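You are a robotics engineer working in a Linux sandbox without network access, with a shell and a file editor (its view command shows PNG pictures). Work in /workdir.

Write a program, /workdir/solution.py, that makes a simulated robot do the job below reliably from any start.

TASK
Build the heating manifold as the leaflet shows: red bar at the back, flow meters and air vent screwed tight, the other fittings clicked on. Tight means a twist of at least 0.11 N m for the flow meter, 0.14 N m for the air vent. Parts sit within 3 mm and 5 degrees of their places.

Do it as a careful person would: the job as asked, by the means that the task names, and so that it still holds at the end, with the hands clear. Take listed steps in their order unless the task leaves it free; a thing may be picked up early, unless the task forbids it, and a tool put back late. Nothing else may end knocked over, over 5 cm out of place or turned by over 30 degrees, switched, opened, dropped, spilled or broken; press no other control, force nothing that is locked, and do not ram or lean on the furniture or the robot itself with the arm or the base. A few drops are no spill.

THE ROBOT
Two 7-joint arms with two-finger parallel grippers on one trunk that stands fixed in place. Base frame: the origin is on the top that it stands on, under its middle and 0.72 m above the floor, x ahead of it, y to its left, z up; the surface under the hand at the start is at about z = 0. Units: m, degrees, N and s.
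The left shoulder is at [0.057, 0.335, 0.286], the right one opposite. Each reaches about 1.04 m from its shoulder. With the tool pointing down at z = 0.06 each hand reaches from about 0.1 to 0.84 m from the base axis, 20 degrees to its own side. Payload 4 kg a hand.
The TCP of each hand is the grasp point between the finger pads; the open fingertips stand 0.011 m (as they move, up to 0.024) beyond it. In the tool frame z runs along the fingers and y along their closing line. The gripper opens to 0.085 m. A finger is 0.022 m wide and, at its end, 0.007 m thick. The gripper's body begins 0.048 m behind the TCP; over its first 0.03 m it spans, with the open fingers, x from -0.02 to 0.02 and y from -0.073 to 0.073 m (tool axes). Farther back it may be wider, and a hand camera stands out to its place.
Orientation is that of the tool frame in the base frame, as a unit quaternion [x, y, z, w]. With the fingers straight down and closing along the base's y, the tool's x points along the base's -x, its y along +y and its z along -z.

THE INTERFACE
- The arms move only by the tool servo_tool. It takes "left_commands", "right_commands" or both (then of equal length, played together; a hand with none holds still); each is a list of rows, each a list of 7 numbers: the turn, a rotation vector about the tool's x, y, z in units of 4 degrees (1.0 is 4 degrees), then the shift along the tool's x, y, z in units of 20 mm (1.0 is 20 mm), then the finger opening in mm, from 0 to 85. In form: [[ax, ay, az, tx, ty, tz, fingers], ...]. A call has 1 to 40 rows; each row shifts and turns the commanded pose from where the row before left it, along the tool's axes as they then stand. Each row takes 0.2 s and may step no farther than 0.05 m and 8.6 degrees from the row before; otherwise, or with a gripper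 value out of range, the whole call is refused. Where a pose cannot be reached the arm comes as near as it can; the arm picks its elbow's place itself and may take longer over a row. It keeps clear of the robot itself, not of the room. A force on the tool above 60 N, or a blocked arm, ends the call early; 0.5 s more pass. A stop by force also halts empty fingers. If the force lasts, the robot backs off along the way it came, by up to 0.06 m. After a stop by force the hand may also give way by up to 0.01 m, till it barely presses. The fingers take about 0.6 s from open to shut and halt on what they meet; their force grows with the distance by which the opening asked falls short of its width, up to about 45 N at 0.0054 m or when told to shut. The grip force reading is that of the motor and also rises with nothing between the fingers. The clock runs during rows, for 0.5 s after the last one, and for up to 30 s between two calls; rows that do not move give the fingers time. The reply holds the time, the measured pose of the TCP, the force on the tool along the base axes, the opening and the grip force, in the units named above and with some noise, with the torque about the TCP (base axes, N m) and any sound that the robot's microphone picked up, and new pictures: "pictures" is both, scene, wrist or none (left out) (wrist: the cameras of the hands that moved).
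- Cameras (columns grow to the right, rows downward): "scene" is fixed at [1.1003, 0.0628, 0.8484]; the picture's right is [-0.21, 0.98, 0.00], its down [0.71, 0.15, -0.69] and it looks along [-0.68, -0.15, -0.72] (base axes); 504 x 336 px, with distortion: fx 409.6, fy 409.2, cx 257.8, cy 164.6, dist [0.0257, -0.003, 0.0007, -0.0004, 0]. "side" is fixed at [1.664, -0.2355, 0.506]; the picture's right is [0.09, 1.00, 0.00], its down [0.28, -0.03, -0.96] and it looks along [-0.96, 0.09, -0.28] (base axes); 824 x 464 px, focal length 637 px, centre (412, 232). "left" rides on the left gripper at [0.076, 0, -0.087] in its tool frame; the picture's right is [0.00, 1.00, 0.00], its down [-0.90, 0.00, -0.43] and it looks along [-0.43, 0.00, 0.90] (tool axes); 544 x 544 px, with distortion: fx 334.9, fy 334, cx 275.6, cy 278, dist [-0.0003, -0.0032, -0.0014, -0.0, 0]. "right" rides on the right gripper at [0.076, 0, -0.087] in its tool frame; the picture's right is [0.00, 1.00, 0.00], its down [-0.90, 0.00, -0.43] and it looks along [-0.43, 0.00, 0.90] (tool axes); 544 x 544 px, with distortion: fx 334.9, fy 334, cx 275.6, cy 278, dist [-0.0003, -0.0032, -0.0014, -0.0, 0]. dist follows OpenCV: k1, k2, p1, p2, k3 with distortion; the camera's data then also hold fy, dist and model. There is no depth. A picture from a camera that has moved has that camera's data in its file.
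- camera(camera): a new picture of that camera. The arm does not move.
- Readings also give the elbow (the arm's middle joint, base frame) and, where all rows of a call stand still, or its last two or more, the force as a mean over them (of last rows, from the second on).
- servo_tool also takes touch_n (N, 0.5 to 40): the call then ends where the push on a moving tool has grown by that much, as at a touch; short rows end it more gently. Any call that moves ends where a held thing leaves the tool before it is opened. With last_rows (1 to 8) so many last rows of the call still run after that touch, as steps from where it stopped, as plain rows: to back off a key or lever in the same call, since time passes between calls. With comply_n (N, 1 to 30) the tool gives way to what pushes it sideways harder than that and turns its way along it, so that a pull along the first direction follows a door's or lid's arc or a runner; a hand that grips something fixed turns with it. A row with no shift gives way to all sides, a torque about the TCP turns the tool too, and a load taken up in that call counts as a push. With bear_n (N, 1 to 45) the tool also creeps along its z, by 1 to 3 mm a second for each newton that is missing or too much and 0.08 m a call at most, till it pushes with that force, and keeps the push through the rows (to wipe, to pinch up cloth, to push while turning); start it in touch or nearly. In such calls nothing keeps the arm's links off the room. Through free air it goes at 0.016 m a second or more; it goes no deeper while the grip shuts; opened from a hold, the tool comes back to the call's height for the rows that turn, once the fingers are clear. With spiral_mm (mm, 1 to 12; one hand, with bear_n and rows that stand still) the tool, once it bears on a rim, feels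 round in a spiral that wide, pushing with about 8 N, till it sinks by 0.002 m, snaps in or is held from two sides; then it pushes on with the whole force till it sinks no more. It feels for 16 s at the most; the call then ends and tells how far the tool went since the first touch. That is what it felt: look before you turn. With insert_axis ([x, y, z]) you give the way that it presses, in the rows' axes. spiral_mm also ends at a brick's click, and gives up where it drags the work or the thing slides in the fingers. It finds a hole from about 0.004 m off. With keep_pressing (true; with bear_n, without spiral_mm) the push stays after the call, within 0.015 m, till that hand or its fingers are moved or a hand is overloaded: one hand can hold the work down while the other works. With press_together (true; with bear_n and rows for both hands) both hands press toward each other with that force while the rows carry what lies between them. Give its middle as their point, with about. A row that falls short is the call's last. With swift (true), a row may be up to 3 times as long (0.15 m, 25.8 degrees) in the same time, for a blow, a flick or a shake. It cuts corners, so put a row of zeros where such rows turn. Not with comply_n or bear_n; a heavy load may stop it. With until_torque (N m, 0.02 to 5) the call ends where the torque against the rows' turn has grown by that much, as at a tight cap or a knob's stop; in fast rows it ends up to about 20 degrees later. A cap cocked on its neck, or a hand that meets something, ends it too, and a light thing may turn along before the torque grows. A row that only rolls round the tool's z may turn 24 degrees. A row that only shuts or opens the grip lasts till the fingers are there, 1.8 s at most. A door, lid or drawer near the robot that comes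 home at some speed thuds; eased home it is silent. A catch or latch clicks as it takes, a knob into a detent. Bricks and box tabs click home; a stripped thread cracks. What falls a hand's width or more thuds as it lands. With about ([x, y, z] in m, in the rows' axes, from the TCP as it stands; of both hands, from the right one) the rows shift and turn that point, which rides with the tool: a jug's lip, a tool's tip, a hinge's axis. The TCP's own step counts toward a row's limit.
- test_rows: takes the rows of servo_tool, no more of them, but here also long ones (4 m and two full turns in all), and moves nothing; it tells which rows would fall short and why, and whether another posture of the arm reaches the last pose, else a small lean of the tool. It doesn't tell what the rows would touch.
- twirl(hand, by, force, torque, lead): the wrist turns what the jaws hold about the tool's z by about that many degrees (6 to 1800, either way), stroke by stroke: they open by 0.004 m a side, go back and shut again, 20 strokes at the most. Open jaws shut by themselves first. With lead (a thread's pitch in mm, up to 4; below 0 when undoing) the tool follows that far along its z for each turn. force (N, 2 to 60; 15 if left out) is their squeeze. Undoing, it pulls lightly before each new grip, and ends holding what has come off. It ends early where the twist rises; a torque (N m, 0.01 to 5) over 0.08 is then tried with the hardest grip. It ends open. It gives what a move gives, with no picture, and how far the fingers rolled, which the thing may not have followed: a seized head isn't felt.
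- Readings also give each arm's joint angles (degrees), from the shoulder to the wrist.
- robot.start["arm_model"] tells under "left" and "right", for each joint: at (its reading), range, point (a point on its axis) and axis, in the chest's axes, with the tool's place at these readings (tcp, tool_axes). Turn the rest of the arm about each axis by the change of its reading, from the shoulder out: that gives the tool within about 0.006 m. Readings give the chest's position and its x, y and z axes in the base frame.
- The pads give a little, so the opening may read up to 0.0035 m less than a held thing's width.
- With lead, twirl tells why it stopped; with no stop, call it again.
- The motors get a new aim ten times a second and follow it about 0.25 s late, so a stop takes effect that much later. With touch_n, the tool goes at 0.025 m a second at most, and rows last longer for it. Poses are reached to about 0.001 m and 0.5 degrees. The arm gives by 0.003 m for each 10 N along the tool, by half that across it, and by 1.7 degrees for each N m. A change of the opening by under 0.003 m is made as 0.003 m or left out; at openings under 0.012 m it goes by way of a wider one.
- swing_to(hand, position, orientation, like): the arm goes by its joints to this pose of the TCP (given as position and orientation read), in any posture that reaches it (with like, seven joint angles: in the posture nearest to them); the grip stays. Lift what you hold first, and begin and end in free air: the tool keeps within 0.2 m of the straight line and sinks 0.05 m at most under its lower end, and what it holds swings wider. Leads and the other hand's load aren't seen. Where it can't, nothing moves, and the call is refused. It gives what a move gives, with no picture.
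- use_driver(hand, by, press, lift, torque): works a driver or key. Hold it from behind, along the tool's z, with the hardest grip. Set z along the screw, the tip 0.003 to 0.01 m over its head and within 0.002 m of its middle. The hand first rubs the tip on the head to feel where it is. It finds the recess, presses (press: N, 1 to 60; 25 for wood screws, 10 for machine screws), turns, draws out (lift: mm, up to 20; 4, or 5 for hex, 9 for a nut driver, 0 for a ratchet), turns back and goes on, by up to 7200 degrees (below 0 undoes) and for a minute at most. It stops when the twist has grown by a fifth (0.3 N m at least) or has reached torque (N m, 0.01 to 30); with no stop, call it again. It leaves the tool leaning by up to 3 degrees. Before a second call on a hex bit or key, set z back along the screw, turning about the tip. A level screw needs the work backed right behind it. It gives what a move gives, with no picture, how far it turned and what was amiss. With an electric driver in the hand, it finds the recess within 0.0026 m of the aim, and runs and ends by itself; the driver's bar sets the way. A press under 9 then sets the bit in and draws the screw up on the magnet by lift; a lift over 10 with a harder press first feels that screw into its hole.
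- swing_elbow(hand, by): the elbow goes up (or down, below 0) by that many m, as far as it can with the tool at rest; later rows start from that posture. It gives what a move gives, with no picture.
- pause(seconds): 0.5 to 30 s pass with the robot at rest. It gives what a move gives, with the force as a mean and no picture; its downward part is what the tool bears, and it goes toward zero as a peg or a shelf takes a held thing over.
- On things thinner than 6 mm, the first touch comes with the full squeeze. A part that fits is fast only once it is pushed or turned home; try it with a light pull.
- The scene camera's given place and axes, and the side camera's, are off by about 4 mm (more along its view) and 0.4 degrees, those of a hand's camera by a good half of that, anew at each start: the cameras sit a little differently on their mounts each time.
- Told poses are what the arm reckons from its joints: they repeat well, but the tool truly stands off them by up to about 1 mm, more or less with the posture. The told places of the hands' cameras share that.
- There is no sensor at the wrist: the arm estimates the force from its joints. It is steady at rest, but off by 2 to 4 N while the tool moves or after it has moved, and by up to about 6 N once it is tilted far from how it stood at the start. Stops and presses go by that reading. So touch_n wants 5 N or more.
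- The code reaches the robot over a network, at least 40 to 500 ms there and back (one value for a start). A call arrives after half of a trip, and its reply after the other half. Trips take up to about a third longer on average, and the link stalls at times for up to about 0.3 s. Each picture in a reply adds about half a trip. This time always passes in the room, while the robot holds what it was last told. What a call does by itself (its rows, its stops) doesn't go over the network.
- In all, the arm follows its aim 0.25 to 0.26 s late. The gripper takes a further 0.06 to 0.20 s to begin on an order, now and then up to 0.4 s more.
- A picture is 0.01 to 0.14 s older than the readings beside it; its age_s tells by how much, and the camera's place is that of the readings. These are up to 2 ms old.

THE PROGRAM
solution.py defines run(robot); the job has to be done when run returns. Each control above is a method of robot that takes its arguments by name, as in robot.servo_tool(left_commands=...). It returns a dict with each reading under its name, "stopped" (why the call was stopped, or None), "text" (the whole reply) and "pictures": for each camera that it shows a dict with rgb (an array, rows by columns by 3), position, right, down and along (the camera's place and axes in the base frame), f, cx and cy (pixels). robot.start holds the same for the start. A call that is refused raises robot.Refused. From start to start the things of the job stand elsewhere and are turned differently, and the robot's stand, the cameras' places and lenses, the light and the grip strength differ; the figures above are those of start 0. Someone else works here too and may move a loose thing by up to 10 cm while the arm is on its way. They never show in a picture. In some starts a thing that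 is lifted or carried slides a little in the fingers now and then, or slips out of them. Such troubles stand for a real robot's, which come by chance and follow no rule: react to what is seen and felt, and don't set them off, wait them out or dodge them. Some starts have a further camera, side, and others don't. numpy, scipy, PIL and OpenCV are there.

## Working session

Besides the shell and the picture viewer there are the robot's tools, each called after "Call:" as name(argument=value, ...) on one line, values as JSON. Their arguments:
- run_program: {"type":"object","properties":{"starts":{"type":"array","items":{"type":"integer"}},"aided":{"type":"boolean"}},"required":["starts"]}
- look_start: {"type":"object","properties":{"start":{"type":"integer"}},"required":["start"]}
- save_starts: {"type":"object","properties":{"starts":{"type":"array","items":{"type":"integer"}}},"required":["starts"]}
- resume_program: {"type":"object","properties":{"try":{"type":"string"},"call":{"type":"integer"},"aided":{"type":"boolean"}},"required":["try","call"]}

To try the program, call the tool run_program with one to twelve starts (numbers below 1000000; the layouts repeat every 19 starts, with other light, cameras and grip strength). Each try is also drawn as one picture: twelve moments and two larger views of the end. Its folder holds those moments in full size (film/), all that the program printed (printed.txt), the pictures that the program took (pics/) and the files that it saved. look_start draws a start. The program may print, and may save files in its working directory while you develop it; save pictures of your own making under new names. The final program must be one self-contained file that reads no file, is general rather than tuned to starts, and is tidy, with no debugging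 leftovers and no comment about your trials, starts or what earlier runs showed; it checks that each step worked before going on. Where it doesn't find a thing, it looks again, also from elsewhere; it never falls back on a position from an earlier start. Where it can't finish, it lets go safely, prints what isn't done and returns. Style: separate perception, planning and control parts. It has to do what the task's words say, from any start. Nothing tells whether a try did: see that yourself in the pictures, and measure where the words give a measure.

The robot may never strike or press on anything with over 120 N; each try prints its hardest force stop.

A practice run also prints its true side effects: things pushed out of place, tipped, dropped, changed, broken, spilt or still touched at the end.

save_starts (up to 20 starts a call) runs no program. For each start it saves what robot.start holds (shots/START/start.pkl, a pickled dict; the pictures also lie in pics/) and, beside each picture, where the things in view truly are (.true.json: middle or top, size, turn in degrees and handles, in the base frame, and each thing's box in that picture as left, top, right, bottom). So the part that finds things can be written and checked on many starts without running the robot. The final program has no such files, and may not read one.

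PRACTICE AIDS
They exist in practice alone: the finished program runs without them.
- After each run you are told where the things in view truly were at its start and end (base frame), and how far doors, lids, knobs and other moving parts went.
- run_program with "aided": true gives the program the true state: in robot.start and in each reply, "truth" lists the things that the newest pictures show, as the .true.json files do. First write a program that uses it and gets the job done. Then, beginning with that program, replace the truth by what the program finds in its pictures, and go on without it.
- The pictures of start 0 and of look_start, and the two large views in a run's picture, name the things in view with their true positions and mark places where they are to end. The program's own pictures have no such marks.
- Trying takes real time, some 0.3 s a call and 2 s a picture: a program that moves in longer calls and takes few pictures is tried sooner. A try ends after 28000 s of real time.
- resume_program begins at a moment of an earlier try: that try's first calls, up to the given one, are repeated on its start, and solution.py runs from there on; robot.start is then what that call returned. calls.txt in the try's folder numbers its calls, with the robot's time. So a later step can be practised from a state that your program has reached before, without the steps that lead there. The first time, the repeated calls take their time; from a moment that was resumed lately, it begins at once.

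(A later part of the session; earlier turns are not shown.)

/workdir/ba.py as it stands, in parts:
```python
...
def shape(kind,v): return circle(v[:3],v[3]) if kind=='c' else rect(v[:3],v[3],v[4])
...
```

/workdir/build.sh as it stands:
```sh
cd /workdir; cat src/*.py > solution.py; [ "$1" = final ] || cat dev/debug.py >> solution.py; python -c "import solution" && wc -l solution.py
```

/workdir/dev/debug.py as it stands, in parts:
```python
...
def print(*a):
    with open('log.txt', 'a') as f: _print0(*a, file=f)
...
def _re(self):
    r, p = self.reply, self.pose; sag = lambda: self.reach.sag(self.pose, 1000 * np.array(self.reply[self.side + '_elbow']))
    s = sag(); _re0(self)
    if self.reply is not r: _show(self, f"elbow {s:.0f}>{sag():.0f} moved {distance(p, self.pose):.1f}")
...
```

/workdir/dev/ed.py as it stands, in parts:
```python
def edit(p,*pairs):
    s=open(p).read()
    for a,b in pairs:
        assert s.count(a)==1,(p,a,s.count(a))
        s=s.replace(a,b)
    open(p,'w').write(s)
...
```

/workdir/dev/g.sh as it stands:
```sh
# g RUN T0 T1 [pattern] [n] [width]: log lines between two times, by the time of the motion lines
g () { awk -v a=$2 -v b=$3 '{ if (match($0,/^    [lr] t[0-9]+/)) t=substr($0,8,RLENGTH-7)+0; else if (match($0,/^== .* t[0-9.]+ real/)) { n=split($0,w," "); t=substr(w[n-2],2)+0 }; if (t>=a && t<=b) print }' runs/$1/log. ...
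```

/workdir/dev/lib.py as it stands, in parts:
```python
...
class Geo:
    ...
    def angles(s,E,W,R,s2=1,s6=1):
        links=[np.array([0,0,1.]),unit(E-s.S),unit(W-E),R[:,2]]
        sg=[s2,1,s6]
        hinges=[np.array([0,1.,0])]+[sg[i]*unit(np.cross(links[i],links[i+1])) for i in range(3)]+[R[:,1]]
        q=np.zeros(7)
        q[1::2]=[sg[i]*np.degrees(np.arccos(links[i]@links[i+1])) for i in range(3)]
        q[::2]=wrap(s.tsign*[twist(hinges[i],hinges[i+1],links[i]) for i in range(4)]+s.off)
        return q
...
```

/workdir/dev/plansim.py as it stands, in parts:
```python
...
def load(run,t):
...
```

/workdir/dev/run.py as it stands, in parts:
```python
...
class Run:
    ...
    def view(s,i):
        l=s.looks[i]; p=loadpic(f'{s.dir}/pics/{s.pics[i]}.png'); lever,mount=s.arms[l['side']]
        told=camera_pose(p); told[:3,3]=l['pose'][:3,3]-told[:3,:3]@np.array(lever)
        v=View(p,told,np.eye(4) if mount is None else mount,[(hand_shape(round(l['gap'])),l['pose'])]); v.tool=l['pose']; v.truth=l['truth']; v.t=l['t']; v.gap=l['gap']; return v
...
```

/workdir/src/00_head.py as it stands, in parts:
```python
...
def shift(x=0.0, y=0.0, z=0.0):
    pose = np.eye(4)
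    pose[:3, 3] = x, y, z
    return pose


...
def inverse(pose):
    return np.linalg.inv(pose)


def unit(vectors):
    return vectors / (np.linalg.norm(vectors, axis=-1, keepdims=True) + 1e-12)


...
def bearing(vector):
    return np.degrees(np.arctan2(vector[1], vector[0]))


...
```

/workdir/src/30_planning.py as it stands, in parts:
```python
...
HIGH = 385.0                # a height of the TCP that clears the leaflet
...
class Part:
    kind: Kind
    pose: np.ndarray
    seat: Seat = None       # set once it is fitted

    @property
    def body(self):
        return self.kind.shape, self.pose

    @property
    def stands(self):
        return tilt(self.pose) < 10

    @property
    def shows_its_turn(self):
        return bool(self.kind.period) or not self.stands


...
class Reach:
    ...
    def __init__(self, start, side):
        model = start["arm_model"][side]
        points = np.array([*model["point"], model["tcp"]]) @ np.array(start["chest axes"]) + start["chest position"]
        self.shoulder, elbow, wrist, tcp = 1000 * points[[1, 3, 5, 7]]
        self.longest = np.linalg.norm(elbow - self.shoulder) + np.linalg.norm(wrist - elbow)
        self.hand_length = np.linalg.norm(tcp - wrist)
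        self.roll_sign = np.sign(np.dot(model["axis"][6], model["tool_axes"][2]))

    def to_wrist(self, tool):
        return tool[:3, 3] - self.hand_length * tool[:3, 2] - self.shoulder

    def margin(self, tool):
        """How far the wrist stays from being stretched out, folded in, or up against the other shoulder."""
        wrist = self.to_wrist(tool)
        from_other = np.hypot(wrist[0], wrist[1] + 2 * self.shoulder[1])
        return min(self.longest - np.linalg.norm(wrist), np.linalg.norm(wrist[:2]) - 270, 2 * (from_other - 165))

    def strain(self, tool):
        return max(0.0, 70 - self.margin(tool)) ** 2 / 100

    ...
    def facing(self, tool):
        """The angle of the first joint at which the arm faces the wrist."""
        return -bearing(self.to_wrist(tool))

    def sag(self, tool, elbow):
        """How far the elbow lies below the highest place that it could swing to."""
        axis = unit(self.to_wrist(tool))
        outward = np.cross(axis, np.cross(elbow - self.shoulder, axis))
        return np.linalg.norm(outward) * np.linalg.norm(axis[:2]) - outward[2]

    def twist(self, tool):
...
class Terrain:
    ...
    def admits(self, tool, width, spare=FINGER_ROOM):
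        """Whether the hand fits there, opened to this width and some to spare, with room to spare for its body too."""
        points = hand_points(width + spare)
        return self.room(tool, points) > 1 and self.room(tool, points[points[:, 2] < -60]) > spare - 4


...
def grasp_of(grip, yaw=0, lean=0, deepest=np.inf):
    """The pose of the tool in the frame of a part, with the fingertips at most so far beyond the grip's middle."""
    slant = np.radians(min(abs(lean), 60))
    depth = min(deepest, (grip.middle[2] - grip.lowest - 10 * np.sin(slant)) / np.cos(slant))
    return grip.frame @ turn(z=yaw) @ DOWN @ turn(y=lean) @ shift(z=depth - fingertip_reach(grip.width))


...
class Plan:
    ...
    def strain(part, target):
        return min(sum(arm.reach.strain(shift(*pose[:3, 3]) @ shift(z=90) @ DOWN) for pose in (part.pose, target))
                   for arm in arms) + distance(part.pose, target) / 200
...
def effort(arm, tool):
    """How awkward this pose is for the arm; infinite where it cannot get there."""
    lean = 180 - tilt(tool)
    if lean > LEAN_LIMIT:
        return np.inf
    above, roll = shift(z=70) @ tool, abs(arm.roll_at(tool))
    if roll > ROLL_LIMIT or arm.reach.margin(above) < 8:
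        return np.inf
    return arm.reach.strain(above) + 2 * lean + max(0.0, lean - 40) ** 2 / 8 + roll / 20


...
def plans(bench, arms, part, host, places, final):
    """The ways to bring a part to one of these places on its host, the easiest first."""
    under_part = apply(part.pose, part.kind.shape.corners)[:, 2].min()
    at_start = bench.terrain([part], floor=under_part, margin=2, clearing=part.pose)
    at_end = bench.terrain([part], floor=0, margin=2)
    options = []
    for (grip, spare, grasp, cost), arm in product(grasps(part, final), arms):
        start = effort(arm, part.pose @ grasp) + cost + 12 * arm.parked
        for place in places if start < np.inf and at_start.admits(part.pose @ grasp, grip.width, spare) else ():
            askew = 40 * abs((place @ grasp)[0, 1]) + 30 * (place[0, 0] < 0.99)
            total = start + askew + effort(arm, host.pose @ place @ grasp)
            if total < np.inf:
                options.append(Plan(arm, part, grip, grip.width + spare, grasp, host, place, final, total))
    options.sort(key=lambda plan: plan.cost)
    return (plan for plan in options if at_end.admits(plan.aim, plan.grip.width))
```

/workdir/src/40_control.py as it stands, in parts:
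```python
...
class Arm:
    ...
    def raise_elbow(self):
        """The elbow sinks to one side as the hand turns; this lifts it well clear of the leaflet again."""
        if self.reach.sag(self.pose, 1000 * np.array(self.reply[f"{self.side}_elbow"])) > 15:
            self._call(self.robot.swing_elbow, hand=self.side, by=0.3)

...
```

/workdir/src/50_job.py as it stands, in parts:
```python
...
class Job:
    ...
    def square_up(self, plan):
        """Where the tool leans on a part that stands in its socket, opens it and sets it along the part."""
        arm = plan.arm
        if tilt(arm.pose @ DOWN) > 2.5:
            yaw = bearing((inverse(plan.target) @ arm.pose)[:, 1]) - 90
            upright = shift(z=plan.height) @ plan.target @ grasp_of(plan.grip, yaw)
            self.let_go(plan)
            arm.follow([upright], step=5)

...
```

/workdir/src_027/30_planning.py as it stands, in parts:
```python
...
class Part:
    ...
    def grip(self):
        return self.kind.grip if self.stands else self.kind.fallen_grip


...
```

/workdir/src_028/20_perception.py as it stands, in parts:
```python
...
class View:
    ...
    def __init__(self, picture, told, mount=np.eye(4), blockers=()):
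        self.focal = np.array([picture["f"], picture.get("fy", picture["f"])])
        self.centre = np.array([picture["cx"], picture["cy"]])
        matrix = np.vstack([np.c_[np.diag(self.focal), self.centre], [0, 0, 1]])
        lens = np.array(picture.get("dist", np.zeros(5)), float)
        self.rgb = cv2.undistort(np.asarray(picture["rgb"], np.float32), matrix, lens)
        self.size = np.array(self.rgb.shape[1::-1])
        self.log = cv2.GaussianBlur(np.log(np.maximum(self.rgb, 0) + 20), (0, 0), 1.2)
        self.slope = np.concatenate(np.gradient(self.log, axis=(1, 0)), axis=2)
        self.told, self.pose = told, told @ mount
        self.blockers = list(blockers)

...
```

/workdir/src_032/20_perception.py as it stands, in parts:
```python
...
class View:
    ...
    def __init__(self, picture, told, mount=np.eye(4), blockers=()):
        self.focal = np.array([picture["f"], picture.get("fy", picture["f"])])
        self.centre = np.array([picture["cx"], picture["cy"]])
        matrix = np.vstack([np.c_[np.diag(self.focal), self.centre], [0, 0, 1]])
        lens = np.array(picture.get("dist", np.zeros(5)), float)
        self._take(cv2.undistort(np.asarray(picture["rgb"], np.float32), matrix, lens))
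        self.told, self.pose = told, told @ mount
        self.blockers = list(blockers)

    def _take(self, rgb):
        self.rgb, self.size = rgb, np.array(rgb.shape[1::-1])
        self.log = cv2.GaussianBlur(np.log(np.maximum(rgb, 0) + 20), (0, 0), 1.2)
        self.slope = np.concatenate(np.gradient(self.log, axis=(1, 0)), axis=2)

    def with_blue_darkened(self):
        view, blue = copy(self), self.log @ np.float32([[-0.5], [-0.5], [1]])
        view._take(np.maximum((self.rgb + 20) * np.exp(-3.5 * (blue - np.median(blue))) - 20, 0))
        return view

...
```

```bash
cd /workdir && awk '{ if (match($0,/^    [lr] t[0-9]+/)) t=substr($0,8,RLENGTH-7)+0; if (t>=650 && t<=900) print }' runs/032_start99/log.txt | sed 's/the commanded pose is now the measured one//' | cut -c1-230 | grep -v -E "pictures|LOC (valve|dial|red|blue|air)" | head -75
```

```text
    r t655 27r  (-777.0,54.9,384.4|121.1|0.1,0.1) F[-0.6 -0.5 -0.2] g60.0 q[-37  15   5  75  -1  90  72] 
    l t656 3r  (430.9,60.5,385.4|-141.3|0.2,0.1) F[-0.5  0.8 -0.5] g60.0 q[ -4  19  54  76 -15  93 -72] 
    l t661 22r  (175.0,-89.7,260.1|-179.7|-0.2,-0.1) F[0.3 1.1 0.5] g60.0 q[ 22  27  38  85 -16  74 -73] 
    l t663 1r  (175.1,-89.8,260.3|-179.7|-0.2,-0.0) F[0.3 1.2 0.4] g30.7 q[ 22  27  38  85 -16  74 -73] 
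    l t665 10r  (217.1,-33.9,124.6|179.6|0.2,0.1) F[ 0.1  0.2 -0.7] g30.7 q[ 15  30  33 108 -22  48 -59] 
  LOC flow meter+0 (216.7,-32.7,19.9|0.0|0.0,-0.0) d[ 0.1  0.8 -0.1] s0.74 err[ 0.6 -0.2 -0. ] tilt 0/0
    l t670 12r touch_n (216.6,-32.9,78.7|-179.9|-0.2,-0.3) F[ 0.2 -1.   0.3] g30.7 q[ 13  35  30 111 -26  41 -57] 
  LOC flow meter+0 (216.6,-33.1,19.8|-0.0|0.0,-0.0) d[-0.  -0.4 -0.2] s0.59 err[ 0.5 -0.6 -0.1] tilt 0/0
    l t672 1r  (216.5,-33.1,78.9|-179.9|-0.2,-0.2) F[ 0.2 -1.   0.3] g14.9 q[ 13  35  30 111 -26  41 -57] 
  GRIP flow meter (216.8,-33.2,20.0|0.0|0.0,-0.0) d[ 0.2 -0.1 -0. ] s0.53 err[ 0.7 -0.6  0.1] tilt 0/0
    l t675 4r touch_n (216.1,-32.6,93.9|-179.9|-0.2,-0.2) F[-0.2  0.9 -1.6] g14.9 q[ 14  34  32 110 -25  43 -58] 
    l t676 6r  (216.3,-32.4,155.0|-179.9|-0.1,-0.2) F[ 0.6  0.8 -0.5] g40.4 q[ 17  28  35 106 -19  53 -62] 
    l t678 1r  (216.3,-32.4,154.8|-179.9|-0.1,-0.2) F[ 0.6  0.8 -0.6] g0.0 q[ 17  28  35 106 -19  53 -62] 
## DROP flow meter at row 4 t678
!! MISHAP dev drop t678
Trouble: dev drop.
    l t680 1r  (216.3,-32.4,154.8|-179.9|-0.1,-0.2) F[ 0.7  0.9 -0.5] g7.9 q[ 17  28  35 106 -19  53 -62] 
    l t682 7r  (215.9,-32.3,194.5|-179.9|-0.1,-0.2) F[ 0.2  1.3 -1.5] g7.9 q[ 18  24  37 103 -16  59 -65] 
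== flow meter at (-75, 0) mm on the flow bar t681.7 real 862
    l t684 8r  (146.6,-32.6,230.7|180.0|0.2,0.2) F[-0.   0.2  0.2] g7.9 q[ 28  20  36 100 -13  64 -77] 
    l t686 1r  (146.7,-32.6,230.7|180.0|0.2,0.2) F[0.1 0.3 0.2] g85.2 q[ 28  20  36 100 -14  64 -77] 
    l t689 7r  (216.6,-32.8,229.9|180.0|-0.2,-0.1) F[-0.5  0.2  0.2] g85.2 q[ 20  22  39  99 -15  65 -66] 
    l t692 7r  (287.0,-31.6,229.4|180.0|0.1,0.1) F[0.8 0.  0.4] g85.2 q[ 10  24  40  96 -16  66 -56] 
  LOC flow meter+0 (221.6,32.3,20.0|-0.0|0.0,-0.0) d[ 4.9 -2.9  0. ] s0.09 err[-19.4   4.8   8.1] tilt 0/107
  LOC flow meter+0 (343.7,28.5,19.9|-0.0|0.0,-0.0) d[ 3.  -6.9 -0.1] s0.85 err[ 0.7 -0.2  0. ] tilt 0/0
  LOC flow meter+0 (277.0,37.9,20.0|-0.0|0.0,-0.0) d[-1.8  2.6  0. ] s0.09 err[36.  10.4  8.1] tilt 0/107
  DET flow meter 0.6s (343.7,28.5,20.0|-0.0|0.0,-0.0)0.85 (46.7,-58.8,20.0|0.0|0.0,-0.0)0.46 (-3.0,-58.7,20.0|0.0|0.0,-0.0)0.43 (48.2,37.9,20.0|0.0|-0.0,-0.0)0.41 (-1.5,38.1,20.0|0.0|0.0,-0.0)0.41
  ASTRAY flow meter 26.4s (184.2,37.6,39.2|85.6|4.3,76.8)0.93/260 t103 err[ 1.8 -0.1  1.3] tilt 103/100 (184.8,37.5,39.4|84.0|5.9,75.9)0.93/258 t103 err[ 1.6 -0.   1.3] tilt 103/100 (184.1,37.5,39.6|85.4|4.5,76.0)0.93/257 t103 err
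  NOTE flow meter (184.2,37.6,39.2|85.6|4.3,76.8) t103 err[ 1.8 -0.1  1.3] tilt 103/100
  NOTE flow meter (271.2,19.8,52.9|-7.5|71.3,-7.2) t107 err[-0.1 -3.7 -0.6] tilt 107/107
    l t727 32r  (-279.8,0.9,230.1|-0.2|-0.1,0.1) F[ 0.4  0.6 -0.5] g85.2 q[ 44  40 -10  62   7  78  37] 
    l t732 14r  (-159.9,-170.2,229.5|0.3|0.2,-0.3) F[-0.   0.5  0.4] g85.2 q[ 26  50 -10  43   7  87  57] 
    l t736 12r  (-160.2,0.1,229.0|0.3|-0.0,0.2) F[-0.2 -0.1 -0.5] g85.2 q[ 33  29 -10  83   6  68  46] 
    l t740 14r  (-40.9,-170.7,230.7|-0.3|0.0,0.2) F[-0.4 -0.1 -0.6] g85.2 q[16 42 -9 60  6 78 67] 
    l t745 12r  (-39.7,0.4,229.8|-0.3|0.0,0.2) F[-0.5  0.6 -1.5] g85.2 q[ 18  21 -12  96   5  63  58] 
    l t749 14r  (81.0,-169.5,229.1|0.0|0.2,-0.1) F[-0.4  0.3 -0.5] g85.2 q[ 4 37 -7 68  4 75 80] 
    l t753 12r  (78.5,-0.4,230.5|0.5|-0.2,-0.2) F[ 1.2  0.3 -0.3] g85.2 q[  4  16 -10 103   3  62  75] 
    l t761 29r  (199.9,-170.1,230.2|179.5|0.1,-0.1) F[-0.6  0.1 -0.1] g85.2 q[ 12  38  32  70 -20  77 -70] 
    l t765 12r  (199.3,-0.3,229.9|180.0|0.2,0.0) F[ 0.2 -0.7  0. ] g85.2 q[ 21  16  35 105 -11  62 -71] 
    l t770 14r  (321.2,-168.9,230.1|180.0|-0.2,0.2) F[-1.   0.4  0.1] g85.2 q[  0  42  34  65 -22  79 -58] 
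    l t774 12r  (319.5,-0.4,230.8|180.0|-0.2,-0.2) F[0.9 0.2 0.1] g85.2 q[  4  21  37  99 -13  64 -53] 
    l t778 13r  (174.7,-89.8,260.0|-180.0|0.1,-0.1) F[ 0.3  1.1 -0.6] g85.2 q[ 19  26  33  85 -15  73 -74] 
    l t780 6r  (175.2,-89.1,385.1|-180.0|0.2,0.0) F[-0.   1.1 -0.2] g85.2 q[ 18  23  34  66 -13  95 -77] 
    l t785 19r  (430.6,60.6,384.5|-141.5|-0.1,0.4) F[-0.7  1.4  0.1] g85.2 q[ -6  18  50  76 -14  92 -74] 
    r t786 3r  (-777.1,54.8,385.5|121.1|0.1,0.1) F[-0.7 -0.7 -0.7] g60.0 q[-37  15   5  75  -1  90  72] 
    r t793 30r  (-350.2,-89.9,260.7|180.0|-0.1,-0.2) F[ 0.5  0.2 -0.6] g60.0 q[  6  29 -20  79  10  74  64] 
    r t795 8r  (-400.3,-169.9,235.7|180.0|-0.0,0.2) F[-0.6 -0.3 -0.9] g60.0 q[  2  38 -18  67  11  76  72] 
    r t797 1r  (-400.2,-169.8,235.8|180.0|-0.0,0.3) F[-0.5 -0.3 -0.9] g84.8 q[  2  38 -18  67  11  76  72] 
    r t801 12r  (-400.2,-0.1,231.7|180.0|-0.1,-0.2) F[-0.5  0.5 -0.2] g84.8 q[ -1  18 -21 102   7  62  68] 
    r t806 14r  (-280.1,-169.5,230.4|180.0|0.3,-0.2) F[-0.8 -0.3 -0.4] g84.8 q[ 14  44 -18  57  13  81  60] 
  LOC flow meter+0 (343.6,28.6,20.0|-0.0|0.0,-0.0) d[-0.   0.2 -0. ] s0.29 err[180.5  67.3 -10.9] tilt 0/1
  LOC flow meter+0 (188.9,37.7,39.2|83.7|6.2,76.0) d[4.7 0.2 0. ] s0.19 err[ 22.3  45.2 -30.7] tilt 103/1
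  LOC flow meter+0 (271.6,26.5,52.9|-2.1|72.8,-2.0) d[ 0.4  6.7 -0. ] s0.25 err[ 77.8  66.3 -19.6] tilt 107/1
  DET flow meter 2.4s
  ASTRAY flow meter 145.4s
  DET air vent 2.5s
  ASTRAY air vent 159.0s
  DET valve actuator 3.7s (-451.2,-33.2,18.0|-0.0|-0.0,-0.0)0.93 (-510.0,51.5,18.0|0.0|-0.0,-0.0)0.89 (-524.6,-20.5,18.0|-0.0|-0.0,0.0)0.88 (-437.8,40.0,18.0|0.0|-0.0,0.0)0.85 (120.3,-53.6,18.0|0.0|-0.0,0.0)0.42
  ASTRAY valve actuator 173.8s (-451.2,-33.2,18.0|-0.0|-0.0,-0.0)0.93/377 t0 err[-0.3 -0.2 -3.5] tilt 0/1 (-437.8,40.0,18.0|0.0|-0.0,0.0)0.85/337 t0 err[-0.7 -0.  -3.5] tilt 0/1 (-524.6,-20.5,18.0|-0.0|-0.0,0.0)0.88/315 t0 err[-0.
  NOTE valve actuator (-451.2,-33.2,18.0|-0.0|-0.0,-0.0) t0 err[-0.3 -0.2 -3.5] tilt 0/1
  NOTE valve actuator (-437.8,40.0,18.0|0.0|-0.0,0.0) t0 err[-0.7 -0.  -3.5] tilt 0/1
  DET dial thermometer 4.0s (68.0,-52.7,20.0|-0.0|0.0,-0.0)0.45 (-449.6,42.0,20.0|0.0|-0.0,-0.0)0.44 (128.5,-53.7,20.0|0.0|0.0,-0.0)0.43
  ASTRAY dial thermometer 152.3s (-523.8,-20.7,42.4|20.2|0.0,-0.0)0.54/120 t0 err[-546.2  164.2   13.3] tilt 0/1
  DET red valve handle 14.2s (-496.8,-191.0,18.0|-6.9|-0.0,0.0)0.82 (122.1,-54.7,18.0|88.9|-0.0,0.0)0.50
  ASTRAY red valve handle 250.6s (-496.8,-191.0,18.0|-6.9|-0.0,0.0)0.82/209 t0 err[-1.2  0.  -2.3] tilt 0/1 (-496.1,-190.7,20.1|173.0|-0.0,0.0)0.83/167 t0 err[-0.5  0.3 -0.2] tilt 0/1 (-496.1,-190.7,20.1|173.0|-0.0,0.0)0.83/166 t0
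  NOTE red valve handle (-494.4,-190.1,32.3|-3.0|23.9,9.7) t154 err[-2.8 -0.7 -6.4] tilt 154/1
  DET blue valve handle 13.3s (-574.0,-177.0,18.0|171.3|-0.0,0.0)0.75
  ASTRAY blue valve handle 221.3s (-574.0,-177.0,18.0|171.3|-0.0,0.0)0.75/129 t0
  BARE [-262. -189.] [ -66. -213.] [-162. -205.] [ 186. -213.] [-426. -157.] [  -2. -149.] [-350. -157.] [-386. -209.] 22
  NOPLAN red valve handle (-494.4,-190.1,32.3|-3.0|23.9,9.7) t154 72 places {'final': False} 0.7s
  NOPLAN red valve handle (-494.4,-190.1,32.3|-3.0|23.9,9.7) t154 36 places {'final': False} 0.5s
  PLAN move red valve handle t154>180 w16/32.0 right part(-494.4,-190.1,32.3|-3.0|23.9,9.7) tool(-485.7,-186.5,51.7|-3.0|23.9,9.7) aim(-162.0,-205.0,59.0|-179.9|0.0,-0.0) cost 83 0.6s
    r t809 1r  (-280.2,-169.4,230.5|180.0|0.3,-0.2) F[-0.7 -0.4 -0.3] g31.9 q[ 14  44 -18  57  13  81  60] 
    r t816 30r  (-485.1,-187.1,125.3|-3.1|23.7,10.2) F[ 0.2 -0.1 -0.3] g31.9 q[  39   48   42   87   -6   48 -102] 
    r t818 elbow 31>5 moved 0.2 (-485.2,-187.2,125.4|-3.1|23.7,10.2) F[-0.7  0.6 -0.2] g31.9 q[  26   43   18   86   18   49 -120] right hand out of reach, approached as far as the arm can: row 1
```

```bash
cd /workdir && grep leant runs/032_start101/log.txt | sed 's/.*| the right/the right/' | cut -c1-160; grep -E "PLAN.*vent|BARE" runs/032_start101/log.txt | cut -c1-230; python - <<'EOF'
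import pickle, glob, numpy as np
for f in sorted(glob.glob('/workdir/shots/*/start.pkl'))[:20:3]:
    s = pickle.load(open(f, 'rb'))
    print([(side, np.round(s['arm_model'][side]['axis'][0],2).tolist(), round(s[side+'_joint angles'][0]), round(np.degrees(np.arctan2(*(np.array(s[side+'_elbow'])-s['arm_model'][side]['point'][1])[1::-1])))) for side in ('left','right')])
EOF
python - <<'EOF'
exec(open('dev/ed.py').read())
edit('src/20_perception.py', ('''        self._take(cv2.undistort(np.asarray(picture["rgb"], np.float32), matrix, lens))
''', '''        self.rgb = cv2.undistort(np.asarray(picture["rgb"], np.float32), matrix, lens)
        self.size = np.array(self.rgb.shape[1::-1])
'''), ('''    def _take(self, rgb):
        self.rgb, self.size = rgb, np.array(rgb.shape[1::-1])
        self.log = cv2.GaussianBlur(np.log(np.maximum(rgb, 0) + 20), (0, 0), 1.2)
        self.slope = np.concatenate(np.gradient(self.log, axis=(1, 0)), axis=2)
''', '''    @property
    @lru_cache(maxsize=2)
    def log(self):
        return cv2.GaussianBlur(np.log(np.maximum(self.rgb, 0) + 20), (0, 0), 1.2)

    @property
    @lru_cache(maxsize=4)
    def slope(self):
        return np.concatenate(np.gradient(self.log, axis=(1, 0)), axis=2)
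'''), ('''        view._take(np.maximum((self.rgb + 20) * np.exp(-3.5 * (blue - np.median(blue))) - 20, 0))
''', '''        view.rgb = np.maximum((self.rgb + 20) * np.exp(-3.5 * (blue - np.median(blue))) - 20, 0)
'''))
edit('src/30_planning.py', ('''        self.longest = np.linalg.norm(elbow - self.shoulder) + np.linalg.norm(wrist - elbow)
        self.hand_length = np.linalg.norm(tcp - wrist)
''', '''        self.upper_arm, self.forearm, self.hand_length = np.linalg.norm(np.diff([self.shoulder, elbow, wrist, tcp],
                                                                                axis=0), axis=1)
        self.base_sign = np.sign(model["axis"][0][2])
'''), ('''        return min(self.longest - np.linalg.norm(wrist), np.linalg.norm(wrist[:2]) - 270, 2 * (from_other - 165))
''', '''        from_stretched = self.upper_arm + self.forearm - np.linalg.norm(wrist)
        return min(from_stretched, np.linalg.norm(wrist[:2]) - 270, 2 * (from_other - 165))
'''), ('''        return -bearing(self.to_wrist(tool))

    def sag(self, tool, elbow):
        """How far the elbow lies below the highest place that it could swing to."""
        axis = unit(self.to_wrist(tool))
        outward = np.cross(axis, np.cross(elbow - self.shoulder, axis))
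        return np.linalg.norm(outward) * np.linalg.norm(axis[:2]) - outward[2]
''', '''        return self.base_sign * bearing(self.to_wrist(tool))

    def elbow_height(self, tool):
        """How high the elbow is, when it is swung up as far as it goes."""
        wrist = self.to_wrist(tool)
        span = np.linalg.norm(wrist)
        bend = np.arccos(min(1.0, (self.upper_arm ** 2 + span ** 2 - self.forearm ** 2) / (2 * self.upper_arm * span)))
        return self.shoulder[2] + self.upper_arm * np.sin(np.arcsin(wrist[2] / span) + bend)
'''), ('''    return arm.reach.strain(above) + 2 * lean + max(0.0, lean - 40) ** 2 / 8 + roll / 20
''', '''    low_elbow = max(0.0, HIGH + 25 - arm.reach.elbow_height(tool))
    return arm.reach.strain(above) + 2 * lean + max(0.0, lean - 40) ** 2 / 8 + roll / 20 + 3 * low_elbow
'''), ('''    @property
    def held_pose(self):
''', '''    @property
    def square_aim(self):
        """The same with the tool set along the part's axis."""
        return self.target @ grasp_of(self.grip, bearing(self.grasp[:, 1]) - 90)

    @property
    def held_pose(self):
'''), ('''    return (plan for plan in options if at_end.admits(plan.aim, plan.grip.width))
''', '''    screwed = final and part.kind.fastening == "screw"
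    return (plan for plan in options if at_end.admits(plan.aim, plan.grip.width)
            and not (screwed and effort(plan.arm, plan.square_aim) == np.inf))
'''))
edit('src/40_control.py', ('''        if self.reach.sag(self.pose, 1000 * np.array(self.reply[f"{self.side}_elbow"])) > 15:
''', '''        if 1000 * self.reply[f"{self.side}_elbow"][2] < self.reach.elbow_height(self.pose) - 15:
'''))
edit('src/50_job.py', ('''            yaw = bearing((inverse(plan.target) @ arm.pose)[:, 1]) - 90
            upright = shift(z=plan.height) @ plan.target @ grasp_of(plan.grip, yaw)
''', '''            upright = shift(z=plan.height) @ plan.square_aim
'''))
edit('dev/debug.py', ("self.reach.sag(self.pose, 1000 * np.array(self.reply[self.side + '_elbow']))", "self.reach.elbow_height(self.pose) - 1000 * self.reply[self.side + '_elbow'][2]"))
EOF
sh build.sh final; python - <<'EOF'
import pickle, glob, sys
import numpy as np, solution as S
for f in sorted(glob.glob('/workdir/shots/*/start.pkl'))[:20:2]:
    s = pickle.load(open(f, 'rb'))
    class R: start = s
    out=[]
    for side in ('left','right'):
        a = S.Arm(R, side); out.append((round(a.reach.elbow_height(a.pose)), round(1000*s[side+'_elbow'][2]), round(a.reach.facing(a.pose)), round(a.angles[0]), round(a.angles[2]), bool(a.twisted)))
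    print(out, round(a.reach.upper_arm), round(a.reach.forearm), round(a.reach.hand_length))
EOF
```

```text
the right upper arm leant on something, up to 10 N
the right upper arm leant on something, up to 10 N
the right upper arm leant on something, up to 6 N
  PLAN fit air vent t0>0 w30/46.0 left part(280.2,-35.7,20.0|-0.0|0.0,-0.0) tool(280.2,-35.7,70.5|-0.0|0.0,-0.0) aim(148.0,34.4,131.7|0.0|0.0,0.0) cost 8 0.2s
  BARE [-170. -213.] [-186. -149.] [-410. -113.] [-294. -129.] [-354. -137.] [  -2. -205.] [ 274. -213.] [ 182. -213.] 17
  PLAN move air vent t89>0 w30/46.0 left part(282.4,-35.6,45.4|-136.1|46.1,43.9) tool(319.2,-0.2,57.6|-136.1|17.1,16.4) aim(-342.7,-137.0,69.3|-0.1|65.0,-0.1) cost 291 1.7s
  PLAN fit air vent t0>0 w30/46.0 right part(-352.2,-137.0,20.0|-0.0|0.0,0.0) tool(-355.1,-137.0,72.1|180.0|-12.0,0.0) aim(145.0,34.4,133.3|-180.0|-12.0,-0.0) cost 75 0.1s
  PLAN fit air vent t0>0 w30/46.0 left part(146.3,33.5,85.6|-121.7|0.0,-0.0) tool(146.3,33.5,136.0|58.3|0.0,-0.0) aim(148.0,33.8,131.7|-180.0|0.0,0.0) cost 6 0.1s
  PLAN fit air vent t0>0 w30/46.0 left part(146.4,33.4,85.7|-7.1|0.0,-0.0) tool(146.4,33.4,136.2|172.9|0.0,-0.0) aim(148.0,33.8,131.7|-180.0|0.0,0.0) cost 9 0.1s
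[('left', [0.0, 0.0, -1.0], -30, 31), ('right', [0.0, 0.0, 1.0], -18, -19)]
[('left', [0.0, 0.0, -1.0], -36, 37), ('right', [0.0, 0.0, 1.0], 13, 13)]
[('left', [0.0, 0.0, -1.0], 134, 45), ('right', [0.0, 0.0, 1.0], -28, -28)]
[('left', [0.0, 0.0, -1.0], -14, 14), ('right', [0.0, 0.0, 1.0], 44, 44)]
[('left', [0.0, 0.0, -1.0], 30, -29), ('right', [0.0, 0.0, 1.0], 49, 49)]
[('left', [0.0, 0.0, -1.0], -35, 36), ('right', [0.0, 0.0, 1.0], -24, -24)]
1731 solution.py
[(700, 674, 21, -30, -74, False), (697, 684, 23, -18, -54, False)] 421 314 310
[(700, 698, 21, -7, -35, False), (674, 672, -38, -25, 23, False)] 421 315 310
[(700, 698, 19, -10, -34, False), (689, 684, 28, 6, -31, False)] 421 314 310
[(697, 586, 5, 134, 78, True), (674, 672, -39, -28, 17, False)] 421 314 310
[(677, 649, 15, -20, -56, False), (675, 670, -39, -21, 28, False)] 421 314 310
[(704, 681, 17, -42, -78, False), (675, 648, 16, -16, -54, False)] 421 314 310
[(697, 683, -15, 30, 60, False), (675, 675, 49, 49, 2, False)] 421 314 310
[(703, 702, -10, 16, 32, False), (653, 652, 38, 31, -10, False)] 421 314 310
[(669, 654, -22, 4, 44, False), (676, 676, 47, 45, -1, False)] 421 314 310
```

```bash
cd /workdir; awk 'length>120 {print FILENAME": "FNR}' src/*.py; wc -l src/*.py; grep -n "elbow_height" -n src/*.py; sed -n '/^class Reach/,/^class [A-QS-Z]/p' src/30_planning.py
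```

```text
   80 src/00_head.py
   71 src/10_solids.py
  163 src/15_kit.py
  178 src/20_perception.py
  221 src/25_detect.py
  378 src/30_planning.py
  167 src/40_control.py
  473 src/50_job.py
 1731 total
src/30_planning.py:184:    def elbow_height(self, tool):
src/30_planning.py:344:    low_elbow = max(0.0, HIGH + 25 - arm.reach.elbow_height(tool))
src/40_control.py:153:        if 1000 * self.reply[f"{self.side}_elbow"][2] < self.reach.elbow_height(self.pose) - 15:
class Reach:
    """What one arm can reach, from the lengths of its links."""

    def __init__(self, start, side):
        model = start["arm_model"][side]
        points = np.array([*model["point"], model["tcp"]]) @ np.array(start["chest axes"]) + start["chest position"]
        self.shoulder, elbow, wrist, tcp = 1000 * points[[1, 3, 5, 7]]
        self.upper_arm, self.forearm, self.hand_length = np.linalg.norm(np.diff([self.shoulder, elbow, wrist, tcp],
                                                                                axis=0), axis=1)
        self.base_sign = np.sign(model["axis"][0][2])
        self.roll_sign = np.sign(np.dot(model["axis"][6], model["tool_axes"][2]))

    def to_wrist(self, tool):
        return tool[:3, 3] - self.hand_length * tool[:3, 2] - self.shoulder

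    def margin(self, tool):
        """How far the wrist stays from being stretched out, folded in, or up against the other shoulder."""
        wrist = self.to_wrist(tool)
        from_other = np.hypot(wrist[0], wrist[1] + 2 * self.shoulder[1])
        from_stretched = self.upper_arm + self.forearm - np.linalg.norm(wrist)
        return min(from_stretched, np.linalg.norm(wrist[:2]) - 270, 2 * (from_other - 165))

    def strain(self, tool):
        return max(0.0, 70 - self.margin(tool)) ** 2 / 100

    def nearest(self, tool):
        """This pose, moved level toward or away from the shoulder till it is in easy reach."""
        outward = unit(self.to_wrist(tool) * (1, 1, 0))
        moves = (shift(*outward * step) @ tool for step in sorted(range(-500, 500, 10), key=abs))
        return next((pose for pose in moves if self.margin(pose) > 25), tool)

    def facing(self, tool):
        """The angle of the first joint at which the arm faces the wrist."""
        return self.base_sign * bearing(self.to_wrist(tool))

    def elbow_height(self, tool):
        """How high the elbow is, when it is swung up as far as it goes."""
        wrist = self.to_wrist(tool)
        span = np.linalg.norm(wrist)
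        bend = np.arccos(min(1.0, (self.upper_arm ** 2 + span ** 2 - self.forearm ** 2) / (2 * self.upper_arm * span)))
        return self.shoulder[2] + self.upper_arm * np.sin(np.arcsin(wrist[2] / span) + bend)

    def twist(self, tool):
        """An angle that the last joint follows while the tool points more or less down."""
        return bearing(self.to_wrist(tool)) - bearing(tool[:, 1])


class Terrain:
```

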